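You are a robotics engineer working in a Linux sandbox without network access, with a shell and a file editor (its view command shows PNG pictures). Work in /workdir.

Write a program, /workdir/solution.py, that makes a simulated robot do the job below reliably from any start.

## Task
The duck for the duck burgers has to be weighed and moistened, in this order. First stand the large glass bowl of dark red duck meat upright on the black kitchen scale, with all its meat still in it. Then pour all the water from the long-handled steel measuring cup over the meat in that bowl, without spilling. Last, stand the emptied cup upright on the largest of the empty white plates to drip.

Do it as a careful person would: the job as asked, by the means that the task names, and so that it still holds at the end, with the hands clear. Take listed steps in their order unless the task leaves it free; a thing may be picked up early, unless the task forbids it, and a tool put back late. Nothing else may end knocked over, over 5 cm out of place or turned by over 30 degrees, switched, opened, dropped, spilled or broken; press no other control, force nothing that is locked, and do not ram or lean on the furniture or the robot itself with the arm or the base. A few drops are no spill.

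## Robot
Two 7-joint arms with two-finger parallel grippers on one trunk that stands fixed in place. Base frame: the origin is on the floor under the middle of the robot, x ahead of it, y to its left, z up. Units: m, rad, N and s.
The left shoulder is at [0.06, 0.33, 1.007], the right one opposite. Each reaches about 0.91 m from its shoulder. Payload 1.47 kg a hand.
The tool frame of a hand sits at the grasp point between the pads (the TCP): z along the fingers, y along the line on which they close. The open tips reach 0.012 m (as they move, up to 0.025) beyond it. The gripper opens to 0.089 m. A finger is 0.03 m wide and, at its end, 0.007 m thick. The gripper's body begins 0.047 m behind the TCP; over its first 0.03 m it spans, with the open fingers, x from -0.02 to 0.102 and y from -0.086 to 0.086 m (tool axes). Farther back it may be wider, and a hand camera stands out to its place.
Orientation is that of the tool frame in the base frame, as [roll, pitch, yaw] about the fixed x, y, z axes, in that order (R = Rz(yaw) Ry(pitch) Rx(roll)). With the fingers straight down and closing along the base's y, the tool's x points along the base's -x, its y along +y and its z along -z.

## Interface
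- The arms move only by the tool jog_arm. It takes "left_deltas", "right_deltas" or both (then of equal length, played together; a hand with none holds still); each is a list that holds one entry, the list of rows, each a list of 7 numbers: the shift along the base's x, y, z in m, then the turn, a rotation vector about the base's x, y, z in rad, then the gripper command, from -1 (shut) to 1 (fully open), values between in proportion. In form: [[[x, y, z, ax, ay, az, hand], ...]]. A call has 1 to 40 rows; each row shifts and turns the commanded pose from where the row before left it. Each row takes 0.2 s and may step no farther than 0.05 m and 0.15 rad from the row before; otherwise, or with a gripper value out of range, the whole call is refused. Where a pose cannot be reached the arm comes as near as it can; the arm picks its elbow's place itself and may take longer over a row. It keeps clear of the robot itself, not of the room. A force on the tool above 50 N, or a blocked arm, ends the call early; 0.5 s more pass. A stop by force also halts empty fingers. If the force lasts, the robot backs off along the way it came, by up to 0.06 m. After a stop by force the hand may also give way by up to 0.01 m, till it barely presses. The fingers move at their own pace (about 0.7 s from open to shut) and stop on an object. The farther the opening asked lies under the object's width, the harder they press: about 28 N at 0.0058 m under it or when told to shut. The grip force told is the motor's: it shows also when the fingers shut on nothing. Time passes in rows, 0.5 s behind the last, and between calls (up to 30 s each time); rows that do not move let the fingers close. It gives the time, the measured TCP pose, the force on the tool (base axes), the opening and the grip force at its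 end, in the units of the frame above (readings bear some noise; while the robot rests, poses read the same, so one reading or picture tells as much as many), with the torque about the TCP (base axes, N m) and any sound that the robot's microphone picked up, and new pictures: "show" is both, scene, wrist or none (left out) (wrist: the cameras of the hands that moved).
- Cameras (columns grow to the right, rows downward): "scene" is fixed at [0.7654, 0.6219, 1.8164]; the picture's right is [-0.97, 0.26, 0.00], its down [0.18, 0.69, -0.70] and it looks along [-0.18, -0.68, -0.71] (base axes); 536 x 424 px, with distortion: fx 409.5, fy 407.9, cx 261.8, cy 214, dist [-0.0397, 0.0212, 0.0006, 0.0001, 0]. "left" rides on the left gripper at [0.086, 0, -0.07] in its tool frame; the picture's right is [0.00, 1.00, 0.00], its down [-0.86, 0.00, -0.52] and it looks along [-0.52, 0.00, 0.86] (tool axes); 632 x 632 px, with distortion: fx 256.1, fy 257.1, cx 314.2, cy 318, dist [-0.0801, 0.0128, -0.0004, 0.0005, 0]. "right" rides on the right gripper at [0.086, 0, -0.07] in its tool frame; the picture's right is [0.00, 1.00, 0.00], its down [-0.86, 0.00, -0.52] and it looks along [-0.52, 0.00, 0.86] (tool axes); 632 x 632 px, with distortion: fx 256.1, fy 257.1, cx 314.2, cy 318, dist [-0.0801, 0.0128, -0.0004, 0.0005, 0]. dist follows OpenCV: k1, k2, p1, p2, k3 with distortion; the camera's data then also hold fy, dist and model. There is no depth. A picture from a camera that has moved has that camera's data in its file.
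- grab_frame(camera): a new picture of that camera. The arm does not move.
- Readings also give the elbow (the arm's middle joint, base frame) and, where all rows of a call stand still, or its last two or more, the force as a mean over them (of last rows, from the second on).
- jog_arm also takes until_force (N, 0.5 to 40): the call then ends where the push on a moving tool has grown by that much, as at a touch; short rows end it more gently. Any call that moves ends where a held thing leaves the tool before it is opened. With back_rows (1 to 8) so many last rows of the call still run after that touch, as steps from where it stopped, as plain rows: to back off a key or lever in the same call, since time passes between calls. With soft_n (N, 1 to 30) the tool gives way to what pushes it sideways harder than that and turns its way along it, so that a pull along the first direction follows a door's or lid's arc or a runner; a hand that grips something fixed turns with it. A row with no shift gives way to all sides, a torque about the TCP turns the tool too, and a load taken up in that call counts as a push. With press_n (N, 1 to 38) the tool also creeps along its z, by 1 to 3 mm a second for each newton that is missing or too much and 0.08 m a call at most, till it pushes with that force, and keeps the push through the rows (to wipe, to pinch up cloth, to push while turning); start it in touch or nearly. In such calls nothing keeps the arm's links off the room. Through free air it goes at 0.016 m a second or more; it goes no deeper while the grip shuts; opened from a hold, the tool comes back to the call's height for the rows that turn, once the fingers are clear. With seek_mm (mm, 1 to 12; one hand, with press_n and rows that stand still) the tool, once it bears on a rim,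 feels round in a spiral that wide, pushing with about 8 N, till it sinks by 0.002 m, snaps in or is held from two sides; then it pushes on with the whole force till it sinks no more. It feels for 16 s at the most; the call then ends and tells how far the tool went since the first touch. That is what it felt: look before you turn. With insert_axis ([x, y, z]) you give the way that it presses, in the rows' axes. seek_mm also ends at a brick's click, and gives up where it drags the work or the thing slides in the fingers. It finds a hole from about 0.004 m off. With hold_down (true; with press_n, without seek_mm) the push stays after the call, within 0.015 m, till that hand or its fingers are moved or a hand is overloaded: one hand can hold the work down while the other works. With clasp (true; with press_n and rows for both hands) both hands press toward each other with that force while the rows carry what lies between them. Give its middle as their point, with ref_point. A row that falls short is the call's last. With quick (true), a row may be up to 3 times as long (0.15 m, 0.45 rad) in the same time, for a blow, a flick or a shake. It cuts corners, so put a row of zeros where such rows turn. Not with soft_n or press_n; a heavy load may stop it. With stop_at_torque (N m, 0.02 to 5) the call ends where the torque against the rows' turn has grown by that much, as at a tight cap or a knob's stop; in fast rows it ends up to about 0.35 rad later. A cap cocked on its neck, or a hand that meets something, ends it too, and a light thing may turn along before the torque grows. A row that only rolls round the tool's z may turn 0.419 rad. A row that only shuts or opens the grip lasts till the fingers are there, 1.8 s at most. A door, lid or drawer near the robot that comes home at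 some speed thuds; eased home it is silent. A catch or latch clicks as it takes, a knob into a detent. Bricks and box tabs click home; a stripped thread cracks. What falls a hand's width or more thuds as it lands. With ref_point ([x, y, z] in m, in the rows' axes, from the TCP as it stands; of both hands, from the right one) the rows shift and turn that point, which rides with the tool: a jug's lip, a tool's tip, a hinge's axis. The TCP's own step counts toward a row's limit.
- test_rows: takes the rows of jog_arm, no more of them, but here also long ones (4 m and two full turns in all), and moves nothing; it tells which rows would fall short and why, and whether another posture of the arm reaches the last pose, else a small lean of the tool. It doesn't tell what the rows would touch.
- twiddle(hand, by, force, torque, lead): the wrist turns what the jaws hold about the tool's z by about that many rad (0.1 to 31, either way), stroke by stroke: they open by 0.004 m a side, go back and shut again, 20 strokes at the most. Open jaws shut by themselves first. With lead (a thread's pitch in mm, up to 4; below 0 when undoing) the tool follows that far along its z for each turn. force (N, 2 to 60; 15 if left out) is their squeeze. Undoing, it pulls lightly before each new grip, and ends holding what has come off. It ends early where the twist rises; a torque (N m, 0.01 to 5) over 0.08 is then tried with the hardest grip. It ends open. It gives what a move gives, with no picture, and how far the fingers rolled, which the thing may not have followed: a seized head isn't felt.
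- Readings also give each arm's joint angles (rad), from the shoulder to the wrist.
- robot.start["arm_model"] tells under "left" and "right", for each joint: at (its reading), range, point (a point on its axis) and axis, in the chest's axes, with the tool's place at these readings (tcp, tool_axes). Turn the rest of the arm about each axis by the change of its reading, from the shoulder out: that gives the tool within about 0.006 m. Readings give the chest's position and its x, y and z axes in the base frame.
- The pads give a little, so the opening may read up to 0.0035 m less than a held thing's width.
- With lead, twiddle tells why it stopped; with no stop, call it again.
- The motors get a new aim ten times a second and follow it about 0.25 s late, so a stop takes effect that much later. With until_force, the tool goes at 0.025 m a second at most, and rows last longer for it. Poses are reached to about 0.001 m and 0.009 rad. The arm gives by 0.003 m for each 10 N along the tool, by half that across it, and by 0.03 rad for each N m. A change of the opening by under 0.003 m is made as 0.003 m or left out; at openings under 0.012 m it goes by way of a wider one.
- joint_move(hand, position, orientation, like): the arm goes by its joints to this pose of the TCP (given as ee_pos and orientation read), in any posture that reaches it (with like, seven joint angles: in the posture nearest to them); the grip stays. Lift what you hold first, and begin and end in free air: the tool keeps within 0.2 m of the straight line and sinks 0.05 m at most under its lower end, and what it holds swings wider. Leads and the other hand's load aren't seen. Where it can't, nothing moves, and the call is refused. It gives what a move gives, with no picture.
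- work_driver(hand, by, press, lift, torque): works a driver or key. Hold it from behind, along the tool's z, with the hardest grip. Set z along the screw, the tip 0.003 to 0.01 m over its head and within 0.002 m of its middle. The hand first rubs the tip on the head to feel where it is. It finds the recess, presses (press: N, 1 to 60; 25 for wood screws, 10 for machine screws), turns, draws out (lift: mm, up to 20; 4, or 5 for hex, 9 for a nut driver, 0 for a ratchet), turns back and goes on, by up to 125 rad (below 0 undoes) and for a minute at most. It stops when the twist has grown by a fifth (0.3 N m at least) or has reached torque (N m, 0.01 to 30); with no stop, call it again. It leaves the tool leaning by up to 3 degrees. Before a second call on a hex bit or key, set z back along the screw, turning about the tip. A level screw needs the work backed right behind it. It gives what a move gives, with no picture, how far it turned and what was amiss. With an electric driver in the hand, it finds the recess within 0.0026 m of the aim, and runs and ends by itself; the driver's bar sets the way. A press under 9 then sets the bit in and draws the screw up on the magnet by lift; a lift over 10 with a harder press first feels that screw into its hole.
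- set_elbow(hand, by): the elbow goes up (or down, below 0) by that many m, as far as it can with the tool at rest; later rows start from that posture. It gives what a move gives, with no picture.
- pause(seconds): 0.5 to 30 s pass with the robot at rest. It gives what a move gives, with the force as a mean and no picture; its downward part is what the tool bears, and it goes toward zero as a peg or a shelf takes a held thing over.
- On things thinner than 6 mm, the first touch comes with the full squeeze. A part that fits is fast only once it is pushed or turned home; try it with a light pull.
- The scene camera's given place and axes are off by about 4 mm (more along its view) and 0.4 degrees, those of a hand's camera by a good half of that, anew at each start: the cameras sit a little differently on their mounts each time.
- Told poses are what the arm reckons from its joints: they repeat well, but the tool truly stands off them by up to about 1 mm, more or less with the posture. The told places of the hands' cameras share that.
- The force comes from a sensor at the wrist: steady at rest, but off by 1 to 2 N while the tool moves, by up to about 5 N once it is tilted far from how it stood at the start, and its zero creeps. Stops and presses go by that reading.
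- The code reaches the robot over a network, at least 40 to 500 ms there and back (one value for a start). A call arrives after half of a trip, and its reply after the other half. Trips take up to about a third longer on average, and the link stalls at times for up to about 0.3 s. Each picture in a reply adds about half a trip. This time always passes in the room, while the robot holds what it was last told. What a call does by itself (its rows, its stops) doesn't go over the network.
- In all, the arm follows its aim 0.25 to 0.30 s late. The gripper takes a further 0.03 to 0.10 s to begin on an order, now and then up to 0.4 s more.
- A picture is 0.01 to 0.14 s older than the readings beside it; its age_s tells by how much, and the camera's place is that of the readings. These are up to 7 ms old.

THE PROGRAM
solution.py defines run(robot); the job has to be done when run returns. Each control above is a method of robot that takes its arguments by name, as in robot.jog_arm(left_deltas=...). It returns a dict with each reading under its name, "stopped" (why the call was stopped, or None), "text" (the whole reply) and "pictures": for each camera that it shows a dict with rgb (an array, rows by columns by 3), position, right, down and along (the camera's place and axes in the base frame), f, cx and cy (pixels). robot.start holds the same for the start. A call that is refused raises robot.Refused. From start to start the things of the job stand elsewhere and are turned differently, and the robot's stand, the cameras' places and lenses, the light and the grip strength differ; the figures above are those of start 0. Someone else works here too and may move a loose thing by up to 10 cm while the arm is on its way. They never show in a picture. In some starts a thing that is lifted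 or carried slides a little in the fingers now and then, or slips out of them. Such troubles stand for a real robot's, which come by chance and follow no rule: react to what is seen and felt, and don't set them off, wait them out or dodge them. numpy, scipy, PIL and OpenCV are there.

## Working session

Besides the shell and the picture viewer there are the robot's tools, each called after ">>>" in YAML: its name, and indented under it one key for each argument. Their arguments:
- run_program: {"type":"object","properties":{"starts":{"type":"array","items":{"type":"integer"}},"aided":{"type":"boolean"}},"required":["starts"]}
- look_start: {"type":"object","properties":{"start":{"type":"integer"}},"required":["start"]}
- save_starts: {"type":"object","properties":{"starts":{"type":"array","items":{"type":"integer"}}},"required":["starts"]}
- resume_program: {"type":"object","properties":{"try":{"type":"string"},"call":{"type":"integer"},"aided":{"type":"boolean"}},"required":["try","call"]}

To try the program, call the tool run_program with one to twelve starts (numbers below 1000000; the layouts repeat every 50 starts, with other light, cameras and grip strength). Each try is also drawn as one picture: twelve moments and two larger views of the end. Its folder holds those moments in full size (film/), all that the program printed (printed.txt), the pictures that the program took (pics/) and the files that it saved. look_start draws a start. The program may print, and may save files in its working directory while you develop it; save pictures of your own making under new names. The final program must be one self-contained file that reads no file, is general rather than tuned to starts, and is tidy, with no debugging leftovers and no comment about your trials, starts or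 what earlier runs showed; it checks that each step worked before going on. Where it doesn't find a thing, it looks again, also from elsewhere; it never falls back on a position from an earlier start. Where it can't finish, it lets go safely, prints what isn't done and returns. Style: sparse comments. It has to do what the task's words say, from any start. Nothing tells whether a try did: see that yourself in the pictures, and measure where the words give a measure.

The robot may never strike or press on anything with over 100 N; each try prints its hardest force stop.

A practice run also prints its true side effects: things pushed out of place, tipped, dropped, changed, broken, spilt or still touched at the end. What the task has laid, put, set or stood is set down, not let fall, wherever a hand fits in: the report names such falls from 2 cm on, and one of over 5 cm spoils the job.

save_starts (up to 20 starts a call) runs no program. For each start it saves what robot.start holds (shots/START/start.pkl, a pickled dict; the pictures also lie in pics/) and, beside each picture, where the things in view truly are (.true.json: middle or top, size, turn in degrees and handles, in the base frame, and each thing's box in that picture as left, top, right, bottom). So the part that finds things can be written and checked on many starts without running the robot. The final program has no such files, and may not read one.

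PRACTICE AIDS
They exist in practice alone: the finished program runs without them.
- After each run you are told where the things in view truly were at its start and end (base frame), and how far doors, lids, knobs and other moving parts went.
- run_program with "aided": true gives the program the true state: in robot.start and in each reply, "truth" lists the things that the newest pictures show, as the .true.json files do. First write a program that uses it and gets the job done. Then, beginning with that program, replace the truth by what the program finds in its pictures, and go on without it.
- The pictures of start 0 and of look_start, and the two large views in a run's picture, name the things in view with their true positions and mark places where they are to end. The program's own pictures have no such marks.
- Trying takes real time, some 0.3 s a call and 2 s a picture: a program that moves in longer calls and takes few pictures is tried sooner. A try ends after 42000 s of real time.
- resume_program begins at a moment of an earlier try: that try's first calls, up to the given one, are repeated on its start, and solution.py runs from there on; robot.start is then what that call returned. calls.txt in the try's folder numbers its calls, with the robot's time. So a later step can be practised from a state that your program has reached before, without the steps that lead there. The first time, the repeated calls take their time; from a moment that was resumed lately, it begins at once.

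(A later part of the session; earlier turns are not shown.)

```bash
cd /workdir && ls && wc -l src/*.py && cat src/4_plan.py
```

```text
__pycache__
dev
old
pics
runs
shots
solution.py
src
start0
  122 src/1_core.py
  209 src/2_vision.py
  176 src/3_arm.py
  265 src/4_plan.py
  379 src/5_job.py
 1151 total
# Planning. Shapes are rows of balls: x, y, z, radius. A grip is a thing's pose in the tool frame.
# A plan either takes the tool to a goal, or pours over a lip with the tool toward an azimuth.

Plan = namedtuple("Plan", "cost arm grip goal lip toward", defaults=[None] * 5)
COST = itemgetter(0)
LIFT, OVER_PLATE, OVER_BOWL = 0.02, PLATE_HEIGHT + 0.02, SCALE_HEIGHT + BOWL_HEIGHT + 0.028
BULK = {"bowl": (BOWL_RADIUS, BOWL_HEIGHT), "herbs": (HERBS_RADIUS, HERBS_HEIGHT),
        "plate": (PLATE_RADIUS, PLATE_HEIGHT), "scale": (SCALE_LENGTH / 2, SCALE_HEIGHT)}
POUR_TILTS = rad(np.arange(0, 111, 10))

FINGERS = np.array([(x, side * y, z, r) for side in (-1, 1) for x, y, z, r in (
    (-0.009, 0.044, 0.009, 0.008), (0.009, 0.044, 0.009, 0.008),
    (0, 0.052, -0.02, 0.015), (0, 0.067, -0.047, 0.019))])
HAND = np.array([
    (0, -0.05, -0.075, 0.024), (0, 0.05, -0.075, 0.024), (0, 0, -0.075, 0.03),
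    (-0.015, 0, -0.1, 0.04), (0, 0, -0.14, 0.048), (0, 0, -0.19, 0.045), (0, 0, -0.245, 0.055),
    (0.05, 0, -0.09, 0.018), (0.086, 0, -0.08, 0.026)])
CUP = np.vstack([
    np.c_[np.vstack([circle(CUP_RADIUS, h, 16) for h in (0, CUP_HEIGHT)]), np.full(32, 0.002)],
    [(x, 0, CUP_HEIGHT, HANDLE_WIDTH / 2) for x in np.linspace(0.05, HANDLE_END - 0.005, 5)]])


def cup_grip(handle, lean, depth, short=0.0):
    """The handle at this angle from the fingers' direction, the pads this deep under the rim."""
    return inv(upright(0, 0, 0, -rad(handle)) @ pose((-short, 0, CUP_HEIGHT - depth), tool_axes(0.0, rad(lean))))


RIM_GRIPS = [cup_grip(*grip) for grip in (
    *product((-13, 13, -39, 39, -142, 142, -167, 167), (5, 25), [0.022]),
    *product((-13, 13, -39, 39), (44, 50, 55), (0.008, 0.016)),
    *product((-167, 167), (39, 43), [0.014]), *product((-167, 167), [47], [0.008]),
    *product((-142, 142), [39], [0.012]), *product((-142, 142), [43], [0.008]))]
# A cradle has one finger under the handle, which bears the cup should it slip between the pads.
CRADLES = [cup_grip(handle, 66, 0.028, 0.003) for handle in (-90, 90)]


def placed(frame, balls):
    return np.c_[apply(frame, balls[:, :3]), balls[:, 3]]


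def hand_balls(arm, tool):
    """The hand behind its fingers, with the wrist on the shoulder's side or below."""
    back, along = backed(tool, WRIST_BACK)[:3, 3], tool[:3, 2]
    sides = [v - (v @ along) * along for v in (arm.shoulder - back, -UP)]
    wrists = [(*(back + WRIST_SIDE * v / (norm(v) + 1e-9)), 0.045) for v in sides]
    return np.vstack([placed(tool, HAND), wrists])


def dearer(plan, by):
    return plan._replace(cost=plan.cost + by)


def ranked(plans):
    return sorted((plan for plan in plans if plan.cost < BARRED), key=COST)


def stand_off(grasp):
    return raised(backed(grasp, 0.05), 0.025)


def pan_of(scale):
    return scale @ pose((-PAN_OFFSET, 0, SCALE_HEIGHT))


def pouring(grip, bowl, lip, toward, tilt):
    """Tool pose with the cup tilted over its lip, as low over the bowl's middle as is safe."""
    cup = pose(axes=turn(tilt * np.cross(UP, heading(lip))))
    cup = pose(axes=turn((toward - azimuth((cup @ inv(grip))[:3, 2])) * UP)) @ cup
    cup = shifted(cup, -apply(cup, CUP_RADIUS * heading(lip) + CUP_HEIGHT * UP))
    tool = cup @ inv(grip)
    x, y, z, radius = np.vstack([placed(cup, CUP), placed(tool, FINGERS), placed(tool, HAND)]).T
    out = np.hypot(x, y) - BOWL_RADIUS
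    dip = np.maximum(out - radius - 0.015, 0) + np.clip(-out - radius - 0.015, 0, 0.012)
    lift = np.max(radius - z - dip) + np.interp(tilt, rad([0, 40]), [0.04, 0.016])
    return shifted(tool, bowl[:3, 3] + (BOWL_HEIGHT + lift) * UP)


class Planner:
    """Chooses grips and poses. Beside the stretch of counter that the job's things span,
    anything up to a bottle's height may stand, so the hands keep out of there."""

    def __init__(self, arms, places):
        self.arms, self.places = arms, places
        self.failed = []
        spots = np.array([place[:2, 3] for place in places.values()])
        self.right, self.left = spots[:, 1].min() - 0.2, spots[:, 1].max() + 0.13
        self.front = spots[:, 0].min() - 0.13

    def cost(self, arm, tool, grip=None, clutter=LOW_CLUTTER):
        """Cost of a pose for the arm's reach and for what may stand about unseen."""
        hand = hand_balls(arm, tool)
        balls = np.vstack([hand, placed(tool, FINGERS)])
        stretch = arm.stretch(tool)
        cost = penalty(stretch, 0.59, STRETCHED) + penalty(stretch, 0.25, FOLDED)
        leeway = np.interp(-tool[2, 2], [0.8, 1], rad([75, 135]))
        cost += penalty(abs(wrap(azimuth(tool[:3, 2]) - arm.bearing(tool))), 0, leeway)
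        if clutter:
            cost += penalty(np.min(hand[4:, 2] - hand[4:, 3]) - COUNTER - clutter, 0.025, 0.005)
        if grip is not None:
            balls = np.vstack([balls, placed(tool @ grip, CUP)])
        x, y, z, radius = balls.T
        gap = np.max([np.minimum(self.left - y, y - self.right), self.front - x,
                      z - COUNTER - TALL_CLUTTER], axis=0) - radius
        return cost + penalty(gap.min(), 0.05, 0.005)

    def clearance(self, balls, name):
        place, (radius, height) = self.places[name], BULK[name]
        out = np.maximum(norm(balls[:, :2] - place[:2, 3], axis=1) - radius, 0)
        over = np.maximum(balls[:, 2] - place[2, 3] - height, 0)
        return np.min(np.hypot(out, over) - balls[:, 3])

    def crowding(self, balls):
        return sum(200 * max(0.008 - self.clearance(balls, name), 0) for name in BULK if name in self.places)

    def cost_among_things(self, arm, tool, **options):
        balls = np.vstack([hand_balls(arm, tool), placed(tool, FINGERS)])
        return (self.cost(arm, tool, **options) + self.crowding(balls)
                + penalty(self.clearance(balls, "bowl"), 0.03, 0.002))

    def passage(self, arm, grip, start, end, lift):
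        """How crowded the straight way is for the hand with the cup, lifted by this much."""
        def balls(tool):
            return np.vstack([hand_balls(arm, tool), placed(tool, FINGERS), placed(tool @ grip, CUP)])

        return max(self.crowding(balls(raised(between(start, end, share), lift)))
                   for share in np.linspace(0, 1, 10))

    def note_failure(self, name, plan):
        self.failed.append((plan.arm, self.places[name] @ inv(plan.grip)))

    def failures(self, arm, grasp):
        steps = [difference(tool, grasp) for other, tool in self.failed if other is arm]
        return 3 * sum(norm(shift) < 0.02 and norm(spin) < rad(12) for shift, spin in steps)

    def taking(self, arm, grip, cup, **options):
        """Cost of coming in for this grip on the cup at this place."""
        tools = [backed(cup @ inv(grip), by) for by in (0, 0.035, 0.07)]
        return max(self.cost_among_things(arm, tool, **options) for tool in tools) + self.failures(arm, tools[0])

    @staticmethod
    def standing(arm, grip, place, cost):
        """Cost and tool pose for standing a held thing upright at a place."""
        straight = arm.bearing(place) - azimuth(inv(grip)[:3, 2])
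        tools = [upright(*place[:3, 3], straight + aside) @ inv(grip)
                 for aside in rad([0, -10, 10, -25, 25])]
        return min(((cost(arm, raised(tool, 0.015)), tool) for tool in tools), key=COST)

    def on_scale(self, arm, grip):
        return self.standing(arm, grip, pan_of(self.places["scale"]), self.cost)

    def on_plate(self, arm, grip):
        plate, options = self.places["plate"], []
        for short in (0.0, 0.008, 0.016):
            place = shifted(plate, PLATE_WELL * UP - short * heading(arm.bearing(plate)))
            cost, tool = self.standing(arm, grip, place, self.cost_among_things)
            options.append((cost + 35 * short, tool))
        return min(options, key=COST)

    def on_counter(self, options, arm, grip):
        """Cost and tool pose for turning the cup to the best of these rated places."""
        start, best = self.places["cup"] @ inv(grip), (BARRED, None)
        for cost, place in options:
            tool = place @ inv(grip)
            if cost < best[0]:
                cost += self.cost_among_things(arm, tool)
            if cost < best[0]:
                best = min(best, (cost + 3 * self.passage(arm, grip, start, tool, LIFT / 2), tool), key=COST)
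        return best

    def bowl_plan(self, meat, at_hand):
        """A pinch of the bowl's wall, best where no meat lies against it."""
        bowl, plans = self.places["bowl"], []
        for arm, at, lean in product(self.arms, rad(np.arange(0, 360, 5)), rad([-50, -42, 42, 50])):
            out, along = heading(at), np.cross(UP, heading(at))
            across = out * np.cos(BOWL_FLARE) - UP * np.sin(BOWL_FLARE)
            downhill = -UP * np.cos(BOWL_FLARE) - out * np.sin(BOWL_FLARE)
            z = downhill * np.cos(lean) + along * np.sin(lean)
            y = across * np.sign(np.cross(across, z)[2])
            point = bowl[:3, 3] + BOWL_HEIGHT * UP + (BOWL_RADIUS - 0.0015) * out + 0.015 * downhill
            tool = pose(point - 0.002 * np.sign(lean) * along, np.column_stack([np.cross(y, z), y, z]))
            if arm.stretch(tool) > STRETCHED:
                continue
            cost = self.cost(arm, raised(tool, 0.02)) + 2 * (abs(lean) - rad(42))
            if cost < BARRED:
                grip = inv(tool) @ bowl
                onward, goal = self.on_scale(arm, grip)
                gap = np.min(norm(meat - bowl[:2, 3] - 0.054 * out[:2], axis=1), initial=0.03)
                cost += 4 * (1 - gap / 0.03) ** 2 + self.failures(arm, tool) + 0.5 * (arm is not at_hand)
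                cost += 0.3 * (1 - np.cos(at - azimuth(self.places["scale"][:3, 3] - bowl[:3, 3])))
                plans.append(Plan(cost + onward, arm, grip, goal))
        return self.choose(bowl, plans)

    def cup_plan(self, aim):
        """A grip over the cup's rim, the deeper the better, to take it where the aim says."""
        cup, plans = self.places["cup"], []
        for arm, grip in product(self.arms, RIM_GRIPS):
            cost = self.taking(arm, grip, cup) + 150 * (inv(grip)[2, 3] - CUP_HEIGHT + 0.022)
            onward, goal = aim(arm, grip) if cost < BARRED else (BARRED, None)
            if onward < BARRED:
                cost += self.passage(arm, grip, cup @ inv(grip), goal, OVER_PLATE)
                plans.append(Plan(cost + onward, arm, grip, goal))
        return self.choose(cup, plans)

    def pour_path(self, plan, grip, tilts):
        return [pouring(grip, self.places["bowl"], plan.lip, plan.toward, tilt) for tilt in tilts]

    def pours(self, arm, grip):
        """Plans with each tool azimuth and lip that will do, best with a finger under the tipped cup."""
        bowl, ahead, plans = self.places["bowl"], azimuth(inv(grip)[:3, 2]), []
        for side, aside in product(rad([45, 62, 75]), rad([-30, -15, 0, 15, 30, 45])):
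            plan = Plan(0, arm, grip, lip=ahead + np.sign(ahead) * side, toward=arm.bearing(bowl) + aside)
            tools = self.pour_path(plan, grip, rad([0, 25, 45, 65, 90, 110]))
            fall = np.mean([tool[2, 3] for tool in tools[2:]]) - bowl[2, 3] - BOWL_HEIGHT
            cost = max(self.cost(arm, tool, grip) for tool in tools) + 25 * fall + 1.5 * np.cos(side)
            if cost < BARRED:
                plans.append(dearer(plan, cost + arm.strain(tools, afresh=True)))
        return ranked(plans)

    def cradling(self, cup, pours):
        """The best of the pours for the cup at this place. The hand comes from the counter's front,
        but not in line with the arm, where the wrist would flip."""
        plans = []
        for plan in pours:
            toward = azimuth((cup @ inv(plan.grip))[:3, 2])
            cost = penalty(abs(toward), rad(15), rad(50))
            cost += penalty(abs(toward - plan.arm.bearing(cup)), rad(25), rad(12))
            if cost < BARRED:
                plans.append(dearer(plan, cost + self.taking(plan.arm, plan.grip, cup, clutter=None)))
        return self.choose(cup, plans)

    def pour_plan(self):
        """A plan to cradle the cup and pour, or one that first turns the cup so that this goes well."""
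        cup = self.places["cup"]
        pours = ranked(plan for arm, grip in product(self.arms, CRADLES) for plan in self.pours(arm, grip)[:4])
        best = self.cradling(cup, pours)
        abreast = np.clip(pan_of(self.places["scale"])[0, 3] - cup[0, 3], -0.06, 0.06)
        for x, y in (*product([0], (0, -0.03, 0.03)), *product([abreast], (0, -0.05, 0.05))):
            effort = 1.5 + 30 * np.hypot(x, y)
            if pours and pours[0].cost + effort < best.cost:
                places = [upright(*cup[:3, 3] + (x, y, 0), yaw) for yaw in rad(np.arange(0, 360, 6))]
                costs = [self.cradling(place, pours).cost + self.crowding(placed(place, CUP)) for place in places]
                options = sorted(zip(ndimage.maximum_filter1d(costs, 3, mode="wrap") + effort, places), key=COST)
                best = min(best, self.cup_plan(partial(self.on_counter, options)), key=COST)
        return best

    def to_bowl(self, plan, tool, grip):
        goal = self.pour_path(plan, grip, [0])[0]
        return [raised(tool, goal[2, 3] - tool[2, 3]), goal]

    def route(self, place, plan):
        """The tool's way from before the thing at this place to where that is wanted."""
        grasp = place @ inv(plan.grip)
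        if plan.goal is None:
            onward = self.to_bowl(plan, grasp, plan.grip) + self.pour_path(plan, plan.grip, POUR_TILTS)
        else:
            onward = [plan.arm.within_reach(raised(tool, 0.08)) for tool in (grasp, plan.goal)] + [plan.goal]
        return [stand_off(grasp), grasp, *onward]

    def choose(self, place, plans, afresh=True):
        """The best of the plans once the strain on the joints is counted."""
        best = Plan(BARRED)
        for plan in ranked(plans)[:60]:
            if plan.cost < best.cost:
                best = min(best, dearer(plan, 2 * plan.arm.strain(self.route(place, plan), afresh)), key=COST)
        return best
```

```bash
cd /workdir && cat src/5_job.py
```

```text
# The job

# Opening to come in with, opening to squeeze with, and the widths that mean a good grip.
Jaws = namedtuple("Jaws", "open shut least most")
JAWS = {"bowl": Jaws(0.032, 0.0, 0.002, 0.013), "cup": Jaws(OPEN, 0.06, 0.073, 0.083)}
SUPPORTS = {"scale": (0.095, SCALE_HEIGHT), "plate": (0.08, PLATE_WELL)}
OUTLOOKS = [(0.34, 0.24, 15), (0.48, 0.08, 0), (0.46, 0.42, 35)]
FAR_ERROR = 0.035
TOUCH = 3.5
ROUNDS = 16


class Job:
    def __init__(self, robot):
        self.robot = robot
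        self.arms = [Arm(robot, "right"), Arm(robot, "left")]
        self.places = {}
        self.planner = None
        self.held = self.grip = self.home = None
        self.meat = None
        self.poured = False
        self.doubts = set()

    # Looking

    def view(self, camera=None):
        camera = camera or self.arm.name
        hiding = [apply(arm.tool, shape) for arm in self.arms if arm.name == camera
                  for shape in (PALM, *finger_shapes(arm.width))]
        if self.held:
            hiding.append(apply(self.arm.tool @ self.grip, OPAQUE[self.held]))
        return View(self.robot.grab_frame(camera=camera)["pictures"][camera], hiding)

    def find(self, view, name, around, reach=NEARBY):
        """Like View.find, with the bowl or the cup at the height of what it stands on."""
        place = view.find(name, around, reach)
        if place is None or name not in JAWS:
            return place
        level = COUNTER + max((height for support, (radius, height) in SUPPORTS.items()
                               if support in self.places and apart(place, self.places[support]) < radius),
                              default=0)
        if np.isclose(level, place[2, 3]):
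            return place
        return view.find(name, upright(*place[:2, 3], level), 0.04)

    def note(self, name, place, error):
        """Keep a thing's known place unless a sighting differs by more than it may be off."""
        if name not in self.places or apart(place, self.places[name]) > error:
            self.places[name] = place

    def use(self, arm):
        for other in self.arms:
            if other is not arm:
                other.park()
        self.arm = arm

    def survey(self, *needed):
        """Search the counter from high up, from one outlook after another, till these are found."""
        missing = [name for name in LOOKS if name in needed or name not in self.places]
        arms = sorted(self.arms, key=lambda arm: arm is not self.arm)
        for arm, (ahead, inward, toward) in product(arms, OUTLOOKS):
            self.use(arm)
            arm.swing(pose(arm.shoulder + (ahead, -inward * arm.side, 0.3),
                           tool_axes(-rad(toward) * arm.side, rad(46))))
            view = self.view()
            for name in list(missing):
                place = self.find(view, name, self.places[name]) if name in self.places else None
                if place is None:
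                    place = self.find(view, name, upright(0.7, 0, COUNTER), 0.6)
                if place is not None:
                    self.note(name, place, FAR_ERROR)
                    missing.remove(name)
            if not set(missing) & set(needed):
                return
        raise Trouble("not found standing upright: " + ", ".join(name for name in missing if name in needed))

    def inspect(self, name):
        """Measure a thing's place from close above it, and give the view."""
        for height in (0.29, 0.29, 0.36, 0.26):
            before = self.places[name]
            self.use(min(self.arms, key=lambda arm: self.planner.cost(arm, arm.viewpoint(before, height))
                         + BARRED / 2 * (arm is not self.arm)))
            self.arm.hover(self.arm.viewpoint(before, height))
            view = self.view()
            place = self.find(view, name, before)
            if place is None:
                self.survey(name)
            else:
                self.places[name] = place
                if apart(place, before) < 0.04:
                    return view
        raise Trouble(f"the {name} could not be made out from close by")

    def inspect_bowl(self):
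        """Measure the bowl's place and give the points that its meat covers."""
        meat = self.inspect("bowl").meat(self.places["bowl"])
        self.meat = self.meat or len(meat)
        if len(meat) < 0.7 * self.meat:
            self.doubts.add("the bowl seems to hold less meat than before")
        return meat

    def glance(self, name):
        """Check without moving, by any camera, where a thing stands now. False if none shows it."""
        before = self.places[name]
        other = next(arm.name for arm in self.arms if arm is not self.arm)
        for camera, error in ((self.arm.name, 0.005), (other, FAR_ERROR), ("scene", FAR_ERROR)):
            place = self.find(self.view(camera), name, before)
            if place is not None:
                if place[:3, 0] @ before[:3, 0] < 0:
                    place = place @ upright(0, 0, 0, np.pi)
                self.note(name, place, error)
                return True
        return False

    def bowl_on_scale(self):
        return apart(self.places["bowl"], pan_of(self.places["scale"])) < 0.035

    def cup_on_plate(self):
        return apart(self.places["cup"], self.places["plate"]) < 0.032

    def seen_in_hand(self, name, grip):
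        picture = self.robot.grab_frame(camera=self.arm.name)["pictures"][self.arm.name]
        return View(picture, [apply(self.arm.tool, PALM)]).in_hand(name, self.arm.tool, grip)

    def gripping(self):
        return JAWS[self.held].least < self.arm.width < JAWS[self.held].most

    def check_grip(self):
        """Follow the held thing if it has slid in the fingers, and say whether it has."""
        if not self.gripping():
            raise Trouble(f"the {self.held} is not held properly")
        grip = self.seen_in_hand(self.held, self.grip)
        if grip is None:
            return False
        shift, spin = difference(inv(self.grip), inv(grip))
        slid = norm(shift) > 0.009 or norm(spin) > rad(8)
        if slid:
            self.grip = grip
        return slid

    # Handling

    def look_again(self, name, plan):
        before, place = self.places[name], self.find(self.view(), name, self.places[name])
        if place is None:
            self.planner.note_failure(name, plan)
            raise Trouble(f"the {name} is not to be seen before the fingers")
        self.places[name] = place
        shift, spin = difference(before, place)
        if norm(shift) > 0.015 or norm(spin) > rad(12):
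            raise Trouble(f"the {name} has been moved")

    def reach_for(self, name, plan):
        """Bring the open fingers round a thing, looking on the way, and give the plan as it now stands."""
        arm, planner = self.arm, self.planner
        arm.opening = JAWS[name].open
        route = planner.route(self.places[name], plan)
        arm.hover(arm.within_reach(raised(route[0], 0.06)), route)
        self.look_again(name, plan)
        arm.move(stand_off(self.places[name] @ inv(plan.grip)))
        self.look_again(name, plan)
        place = self.places[name]
        grasp = place @ inv(plan.grip)
        final = planner.choose(place, [plan] if plan.lip is None else planner.pours(arm, plan.grip), afresh=False)
        if not (final.cost < BARRED and arm.can_follow(planner.route(place, final))
                and arm.follow([backed(grasp, 0.04), grasp], speed=0.03, until_force=6)):
            planner.note_failure(name, plan)
            raise Trouble(f"the {name} could not be taken this way")
        if self.seen_in_hand(name, plan.grip) is None:
            raise Trouble(f"the {name} is not between the fingers")
        return final

    def pick(self, name, plan):
        if plan.cost >= BARRED:
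            raise Trouble(f"no grasp of the {name} is within reach")
        self.use(plan.arm)
        plan = self.reach_for(name, plan)
        self.arm.set_opening(JAWS[name].shut)
        if not JAWS[name].least < self.arm.width < JAWS[name].most:
            self.planner.note_failure(name, plan)
            self.arm.set_opening(JAWS[name].open)
            raise Trouble(f"the fingers did not shut on the {name} alone")
        self.held, self.grip, self.home = name, inv(self.arm.tool) @ self.places[name], self.arm.tool
        self.arm.move(raised(self.home, LIFT), speed=0.03)
        if self.check_grip() and len(self.planner.failed) < 3:
            self.planner.note_failure(name, plan)
            raise Trouble(f"the {name} slid in the fingers as it was lifted")
        return plan

    def carry(self, tool, height):
        """Take the held thing, its foot at this height, to above where this tool pose puts it."""
        arm = self.arm
        arm.rise(arm.tool[2, 3] + height - (arm.tool @ self.grip)[2, 3], speed=0.06)
        arm.move(arm.within_reach(raised(tool, height - (tool @ self.grip)[2, 3])), speed=0.08)
        self.check_grip()

    def deliver(self, support, aim, lift):
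        """Carry the held thing over, keeping an eye on the support, and stand it there."""
        def goal():
            cost, tool = aim(self.arm, self.grip)
            if cost >= BARRED:
                raise Trouble(f"the {support} is out of this hand's reach")
            return tool

        seen = False
        for short in (0.2, 0.0):
            tool = goal()
            share = min(short / max(apart(self.arm.tool, tool), 0.01), 1)
            self.carry(between(tool, self.arm.tool, share), COUNTER + lift)
            seen |= self.glance(support)
        if not seen:
            self.let_go()
            self.inspect(support)
            raise Trouble(f"the {support} was not to be seen on the way")
        if apart(self.arm.tool, goal()) > 0.04:
            self.carry(goal(), COUNTER + lift)
        self.set_down(goal())

    def set_down(self, tool):
        """Lower the held thing till it bears on its support, and let go. An early touch is tried again."""
        arm = self.arm
        arm.move(raised(tool, np.clip(arm.tool[2, 3] - tool[2, 3], 0.01, 0.03)), speed=0.06)
        arm.wait(0.5)
        hanging = arm.load
        for depth, early in ((0.008, 0.008), (0.02, 0.04)):
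            touched = not arm.follow([raised(tool, -depth)], speed=0.01, until_force=TOUCH)
            if arm.load < hanging - 2.5 or touched and arm.tool[2, 3] < tool[2, 3] + early:
                return self.release(tool)
        raise Trouble(f"nothing bears the {self.held} where it was to stand")

    def release(self, tool):
        """Open the fingers, sink to this pose should the cup's handle rest on one, and draw back."""
        arm, name = self.arm, self.held
        self.places[name] = pose((arm.tool @ self.grip)[:3, 3])
        arm.set_opening(JAWS[name].open)
        self.held = None
        if name == "cup" and arm.tool[2, 3] > tool[2, 3] + 0.003:
            arm.follow([tool], speed=0.01, until_force=TOUCH)
        self.withdraw()

    def withdraw(self):
        arm = self.arm
        if arm.tool[2, 3] < COUNTER + 0.16:
            arm.move(backed(arm.tool, 0.035), raised(backed(arm.tool, 0.06), 0.03), speed=0.05)
        arm.opening = OPEN

    def let_go(self):
        """Stand what is held back where it came from, or else below the hand, and get clear."""
        arm, home = self.arm, self.home
        arm.wait(1.0)
        if self.held and arm.width < JAWS[self.held].shut + 0.002:
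            self.doubts.add(f"the {self.held} slipped out of the fingers"
                            + (" and may have spilt" if self.held == "cup" and not self.poured else ""))
            self.places[self.held] = upright(*(arm.tool @ self.grip)[:2, 3], COUNTER)
            self.held = None
        if not self.held:
            return self.withdraw()
        try:
            if apart(arm.tool, home) > 0.02:
                arm.rise(min(arm.tool[2, 3] + LIFT, home[2, 3] + 0.14), speed=0.06)
                level = turn(difference(home, arm.tool)[1] * UP) @ home[:3, :3]
                arm.move(pose(arm.tool[:3, 3], level))
                arm.move(arm.within_reach(raised(home, arm.tool[2, 3] - home[2, 3])), speed=0.08)
            self.set_down(home)
        except Trouble:
            if not self.held:
                raise
            lowest = raised(arm.tool, home[2, 3] - arm.tool[2, 3])
            arm.follow([raised(lowest, -0.02)], speed=0.015, until_force=TOUCH)
            self.release(lowest)

    # The steps

    def weigh(self):
        meat = self.inspect_bowl()
        if not self.bowl_on_scale():
            self.pick("bowl", self.planner.bowl_plan(meat, self.arm))
            self.deliver("scale", self.planner.on_scale, LOW_CLUTTER + 0.025)
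            self.inspect_bowl()

    def tilt(self, plan, tilts, spin):
        self.arm.move(*self.planner.pour_path(plan, self.grip, tilts), speed=0.06, spin=spin)
        return self.check_grip()

    def bring_to_bowl(self, plan):
        """Hold the cup over the bowl, tipped a little, and give the plan for the grip as it now is."""
        arm, planner = self.arm, self.planner
        for tool in planner.to_bowl(plan, arm.tool, self.grip):
            arm.move(tool, speed=0.07)
        if self.check_grip():
            plan = planner.choose(arm.tool @ self.grip, planner.pours(arm, self.grip), afresh=False)
        if plan.cost >= BARRED:
            raise Trouble("the cup has slid too far to pour from")
        self.tilt(plan, POUR_TILTS[:3], 0.25)
        return plan

    def tip_out(self, plan):
        for first in (2, 5, 8):
            slid = self.tilt(plan, POUR_TILTS[first:first + 4], 0.15)
        if slid:
            self.tilt(plan, POUR_TILTS[-1:], 0.15)
        self.arm.wait(2.0)
        if not self.gripping() or (self.arm.tool @ self.grip)[2, 2] > np.cos(rad(100)):
            raise Trouble("the cup was not tipped far enough to empty it")
        self.poured = True
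        self.tilt(plan, POUR_TILTS[:4:-1], 0.42)
        self.tilt(plan, POUR_TILTS[5::-1], 0.42)

    def pour(self):
        self.inspect("cup")
        self.glance("plate")
        plan = self.pick("cup", self.planner.pour_plan())
        if plan.lip is None:
            return self.set_down(plan.goal)
        seen = self.glance("bowl")
        if self.bowl_on_scale():
            plan = self.bring_to_bowl(plan)
            seen |= self.glance("bowl")
        if not (seen and self.bowl_on_scale()):
            self.let_go()
            self.inspect("bowl")
            raise Trouble("the bowl was not seen on the scale")
        self.tip_out(plan)
        self.let_go()

    def rest_cup(self):
        self.inspect("plate")
        self.inspect("cup")
        if not self.cup_on_plate():
            plan = self.pick("cup", self.planner.cup_plan(self.planner.on_plate))
            crowding = partial(self.planner.passage, self.arm, self.grip, self.home, plan.goal)
            self.deliver("plate", self.planner.on_plate, min(OVER_PLATE, OVER_BOWL, key=crowding))
            self.inspect("cup")
            self.glance("plate")

    def undone(self):
        """The steps that are still to do, in their order."""
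        known = self.planner is not None
        steps = ((self.weigh, "stand the bowl on the scale", known and self.bowl_on_scale()),
                 (self.pour, "pour the water over the meat", self.poured),
                 (self.rest_cup, "stand the cup on the plate",
                  self.poured and not self.held and self.cup_on_plate()))
        return [(step, words) for step, words, done in steps if not done]

    def advance(self):
        if self.planner is None:
            for arm in self.arms:
                arm.unwind()
            self.survey("scale", "plate", "bowl", "cup")
            self.planner = Planner(self.arms, self.places)
        step, _ = self.undone()[0]
        step()
        if not self.undone():
            self.inspect_bowl()
            self.glance("cup")


def run(robot):
    job = Job(robot)
    reason = "it did not hold when checked"
    try:
        for _ in range(ROUNDS):
            try:
                job.advance()
            except (Trouble, robot.Refused) as trouble:
                reason = trouble
                job.let_go()
            if not job.undone():
                break
        job.arm.rise(ALOFT)
    except (Trouble, robot.Refused) as trouble:
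        reason = trouble
    for doubt in job.doubts:
        print(f"Note: {doubt}.")
    if job.undone():
        print(f"Not done: {'; '.join(words for _, words in job.undone())} ({reason}).")
    else:
        print("The bowl is on the scale, the water is poured and the cup is on the plate.")
```

```bash
cd /workdir && cat src/1_core.py src/3_arm.py
```

```text
"""Weigh the duck, moisten it from the measuring cup and stand the cup on the plate."""
from collections import namedtuple
from contextlib import suppress
from functools import partial
from itertools import product
from operator import itemgetter

import cv2
import numpy as np
from numpy import radians as rad
from numpy.linalg import inv, norm, pinv
from scipy import ndimage
from scipy.spatial.transform import Rotation

COUNTER = 0.93
BOWL_RADIUS, BOWL_HEIGHT, BOWL_FLARE = 0.076, 0.075, rad(23)
CUP_RADIUS, CUP_HEIGHT, HANDLE_END, HANDLE_WIDTH = 0.0393, 0.052, 0.126, 0.016
PLATE_RADIUS, PLATE_HEIGHT, PLATE_WELL = 0.1, 0.019, 0.006
SCALE_LENGTH, SCALE_WIDTH, SCALE_HEIGHT, PAN_OFFSET = 0.22, 0.17, 0.018, 0.018
HERBS_RADIUS, HERBS_HEIGHT = 0.06, 0.055
LOW_CLUTTER, TALL_CLUTTER = 0.06, 0.22
ALOFT = COUNTER + TALL_CLUTTER + 0.08
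NEARBY = 0.14

OPEN = 0.089
CAMERA = np.array([0.086, 0.0, -0.07])
WRIST_BACK, WRIST_SIDE = 0.2465, 0.076
FOLDED, STRETCHED = 0.16, 0.643
SLIGHT, BARRED = 0.5, 100
UP = np.array([0.0, 0.0, 1.0])


class Trouble(Exception):
    """A step did not work."""


def penalty(value, easy, limit):
    """Nothing on the easy side, 1 at the limit and prohibitive beyond it."""
    share = max((value - easy) / (limit - easy), 0.0)
    return share ** 2 + (BARRED if share > 1 else 0)


# Geometry. A pose is a 4 x 4 matrix; a thing's origin is the middle of its foot.

def pose(position=(0, 0, 0), axes=np.eye(3)):
    out = np.eye(4)
    out[:3, :3], out[:3, 3] = axes, position
    return out


def heading(angle):
    return np.stack([np.cos(angle), np.sin(angle), np.zeros_like(angle)], -1)


def azimuth(vector):
    return np.arctan2(vector[1], vector[0])


def wrap(angle):
    return (angle + np.pi) % (2 * np.pi) - np.pi


def turn(vector):
    return Rotation.from_rotvec(vector).as_matrix()


def upright(x, y, z, yaw=0.0):
    return pose((x, y, z), turn(yaw * UP))


def shifted(frame, by):
    return pose(by) @ frame


def raised(frame, by):
    return shifted(frame, by * UP)


def backed(tool, by):
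    return tool @ pose((0, 0, -by))


def twisted(twists):
    """Poses for rows of shift and rotation vector."""
    out = np.tile(np.eye(4), (len(twists), 1, 1))
    out[:, :3, :3], out[:, :3, 3] = turn(twists[:, 3:]), twists[:, :3]
    return out


def apply(frame, points):
    return np.asarray(points) @ frame[:3, :3].T + frame[:3, 3]


def difference(a, b):
    """Shift and rotation vector from pose a to pose b."""
    return b[:3, 3] - a[:3, 3], Rotation.from_matrix(b[:3, :3] @ a[:3, :3].T).as_rotvec()


def between(a, b, share):
    shift, spin = difference(a, b)
    return pose(a[:3, 3] + share * shift, turn(share * spin) @ a[:3, :3])


def apart(a, b):
    return norm(a[:2, 3] - b[:2, 3])


def grid(*axes):
    return np.stack(np.meshgrid(*axes, indexing="ij"), -1).reshape(-1, len(axes))


def circle(radius, height=0.0, count=72):
    return radius * heading(np.linspace(0, 2 * np.pi, count, endpoint=False)) + height * UP


def tool_axes(toward, lean):
    """Fingers leaning from straight down toward an azimuth, the camera on top."""
    z = heading(toward) * np.sin(lean) - UP * np.cos(lean)
    x = heading(toward) * np.cos(lean) + UP * np.sin(lean)
    return np.column_stack([x, np.cross(z, x), z])


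# Motion

class Kinematics:
    """An arm's joints. On a jogged path they take the least motion that does it, which can lead
    into their limits or drop the elbow, so paths are played through here first."""

    def __init__(self, model, chest):
        self.zero, self.limits = np.array(model["at"]), np.array(model["range"])
        self.points, self.axes = np.add(model["point"], chest), np.array(model["axis"])
        self.tool = pose(np.add(model["tcp"], chest), np.transpose(model["tool_axes"]))

    def forward(self, joints):
        """The tool's pose, and a point and the direction of each joint's axis."""
        frame, points, axes = np.eye(4), [], []
        turns = turn(self.axes * (joints - self.zero)[:, None])
        for point, axis, turned in zip(self.points, self.axes, turns):
            points.append(apply(frame, point))
            axes.append(frame[:3, :3] @ axis)
            frame = frame @ pose(point - turned @ point, turned)
        return frame @ self.tool, np.array(points), np.array(axes)

    def easy_posture(self, tool):
        """Rough joint angles with the elbow up and the shoulder facing the wrist."""
        facing = azimuth(backed(tool, WRIST_BACK)[:3, 3] - self.points[0])
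        return np.array([self.axes[0, 2] * facing, -0.3, 0, 1.7, 0, 1.0, 0])

    def strain(self, joints, path):
        """Cost of a path from these joint angles on."""
        (tool, points, axes), postures, elbows = self.forward(joints), [joints], []
        for goal in path:
            shift, spin = difference(tool, goal)
            for left in range(int(max(norm(shift) / 0.012, norm(spin) / 0.06)) + 1, 0, -1):
                jacobian = np.c_[np.cross(axes, tool[:3, 3] - points), axes].T
                joints = joints + pinv(jacobian) @ np.concatenate(difference(tool, goal)) / left
                tool, points, axes = self.forward(joints)
                postures.append(joints)
                elbows.append(points[3, 2])
        margin = np.min([postures - self.limits[:, 0], self.limits[:, 1] - postures], axis=(0, 1))
        return (penalty(margin[::2].min(), 0.7, 0.1) + penalty(margin[1::2].min(), 0.3, 0.05)
                + penalty(min(elbows) - COUNTER, 0.2, 0.13)
                + penalty(abs(np.diff(postures, axis=0)).max(), 0.12, 0.5))


class Arm:
    def __init__(self, robot, name):
        self.robot, self.name = robot, name
        self.model = Kinematics(robot.start["arm_model"][name], robot.start["chest position"])
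        self.shoulder = self.model.points[0]
        self.side = np.sign(self.shoulder[1])
        self.opening = OPEN
        self.parked = False
        self.read(robot.start)

    def read(self, reply):
        axes = Rotation.from_euler("xyz", reply[self.name + "_orientation"]).as_matrix()
        self.tool = pose(reply[self.name + "_ee_pos"], axes)
        self.joints = np.array(reply[self.name + "_joint angles"])
        self.width = reply[self.name + "_width"]
        self.load = -reply[self.name + "_wrist_force"][2]
        return not reply["stopped"]

    def bearing(self, thing):
        return azimuth(thing[:3, 3] - self.shoulder)

    def stretch(self, tool):
        """Least distance from shoulder to wrist with the tool at this pose."""
        span = backed(tool, WRIST_BACK)[:3, 3] - self.shoulder
        along = span @ tool[:3, 2]
        return np.hypot(along, norm(span - along * tool[:3, 2]) - WRIST_SIDE)

    def rows(self, poses):
        grip = 2 * self.opening / OPEN - 1
        return [[*np.concatenate(difference(a, b)).tolist(), grip] for a, b in zip(poses, poses[1:])]

    def jog(self, poses, **options):
        return self.read(self.robot.jog_arm(**{self.name + "_deltas": [self.rows(poses)]}, **options))

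    def strain(self, path, afresh=False):
        """Cost of a path from here, or afresh from an easy posture above its first pose."""
        if afresh:
            return self.model.strain(self.model.easy_posture(path[0]), [self.above(path[0]), *path])
        return self.model.strain(self.joints, path)

    def can_follow(self, path):
        reply = self.robot.test_rows(**{self.name + "_deltas": [self.rows([self.tool, *path])]})
        return "fall short" not in reply["text"]

    def follow(self, path, speed=0.1, spin=0.4, **options):
        """Glide through the poses at these mean speeds. False if the arm was stopped."""
        self.parked = False
        path = [self.tool, *path]
        steps = [difference(a, b) for a, b in zip(path, path[1:])]
        times = np.cumsum([0] + [max(norm(s) / speed, norm(t) / spin, 1e-3) for s, t in steps])
        calls = int(np.ceil(times[-1] / 7.6))
        count = max(2, int(np.ceil(times[-1] / calls / 0.2)))
        ease = (1 - np.cos(np.pi * np.arange(1, count + 1) / count)) / 2
        for call in range(calls):
            places = np.interp((call + ease) / calls * times[-1], times, np.arange(len(path)))
            places = np.minimum(places, len(path) - 1 - 1e-9)
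            poses = [between(path[int(i)], path[int(i) + 1], i % 1) for i in places]
            if not self.jog([self.tool, *poses, poses[-1]], **options):
                return False
            shift, twist = difference(self.tool, poses[-1])
            if norm(shift) > 0.012 or norm(twist) > 0.09:
                raise Trouble(f"the {self.name} arm fell short of its aim")
        return True

    def move(self, *path, **options):
        if not self.follow(path, **options):
            raise Trouble(f"the {self.name} arm was stopped on its way")

    def set_opening(self, opening):
        self.opening = opening
        self.jog([self.tool] * 4)

    def wait(self, seconds):
        self.read(self.robot.pause(seconds=seconds))

    def rise(self, height, speed=0.1):
        """Go up to this height, drawing in as far as the reach demands."""
        if self.tool[2, 3] < height - 0.005:
            self.move(self.within_reach(raised(self.tool, height - self.tool[2, 3])), speed=speed)

    def within_reach(self, tool):
        for _ in range(80):
            if self.stretch(tool) <= STRETCHED - 0.02:
                break
            tool = shifted(tool, -0.005 * heading(self.bearing(backed(tool, WRIST_BACK))))
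        return tool

    def above(self, tool):
        return self.within_reach(raised(tool, max(ALOFT - tool[2, 3], 0)))

    def contorted(self):
        off = abs(self.joints - self.model.easy_posture(self.tool))
        return off[0] > 0.7 or off[4] > 1.7

    def unwind(self):
        """Roll the empty hand to the middle of its range."""
        self.rise(ALOFT)
        axis = self.model.forward(self.joints)[2][6]
        self.move(pose(self.tool[:3, 3], turn(-self.joints[6] * axis) @ self.tool[:3, :3]), spin=0.45)

    def swing(self, tool):
        """Go up and over to high above a pose, and take the easiest posture on offer there."""
        self.rise(ALOFT)
        self.parked = False
        tool = self.above(tool)
        if self.strain([tool]) < SLIGHT and self.can_follow([tool]):
            self.move(tool, speed=0.15)
        with suppress(self.robot.Refused):
            self.read(self.robot.joint_move(
                hand=self.name, position=tool[:3, 3].tolist(), like=self.model.easy_posture(tool).tolist(),
                orientation=Rotation.from_matrix(tool[:3, :3]).as_euler("xyz").tolist()))
        if norm(difference(self.tool, tool)[0]) > 0.02:
            raise Trouble(f"the {self.name} arm could not swing over")

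    def park(self):
        if not self.parked:
            self.swing(pose(self.shoulder + (0.34, 0.17 * self.side, 0.33),
                            tool_axes(rad(-20) * self.side, rad(55))))
            self.parked = True

    def hover(self, tool, onward=()):
        """Go to a pose above the low clutter, in a posture that suits the onward path."""
        if self.parked or self.contorted() or self.strain([tool, *onward]) > SLIGHT:
            self.swing(tool)
        self.move(tool, speed=0.13)

    def viewpoint(self, thing, height):
        toward = self.bearing(thing)
        axes = tool_axes(toward, rad(50))
        camera = thing[:3, 3] + height * UP - 0.32 * height * heading(toward)
        return self.within_reach(pose(camera - axes @ CAMERA, axes))
```

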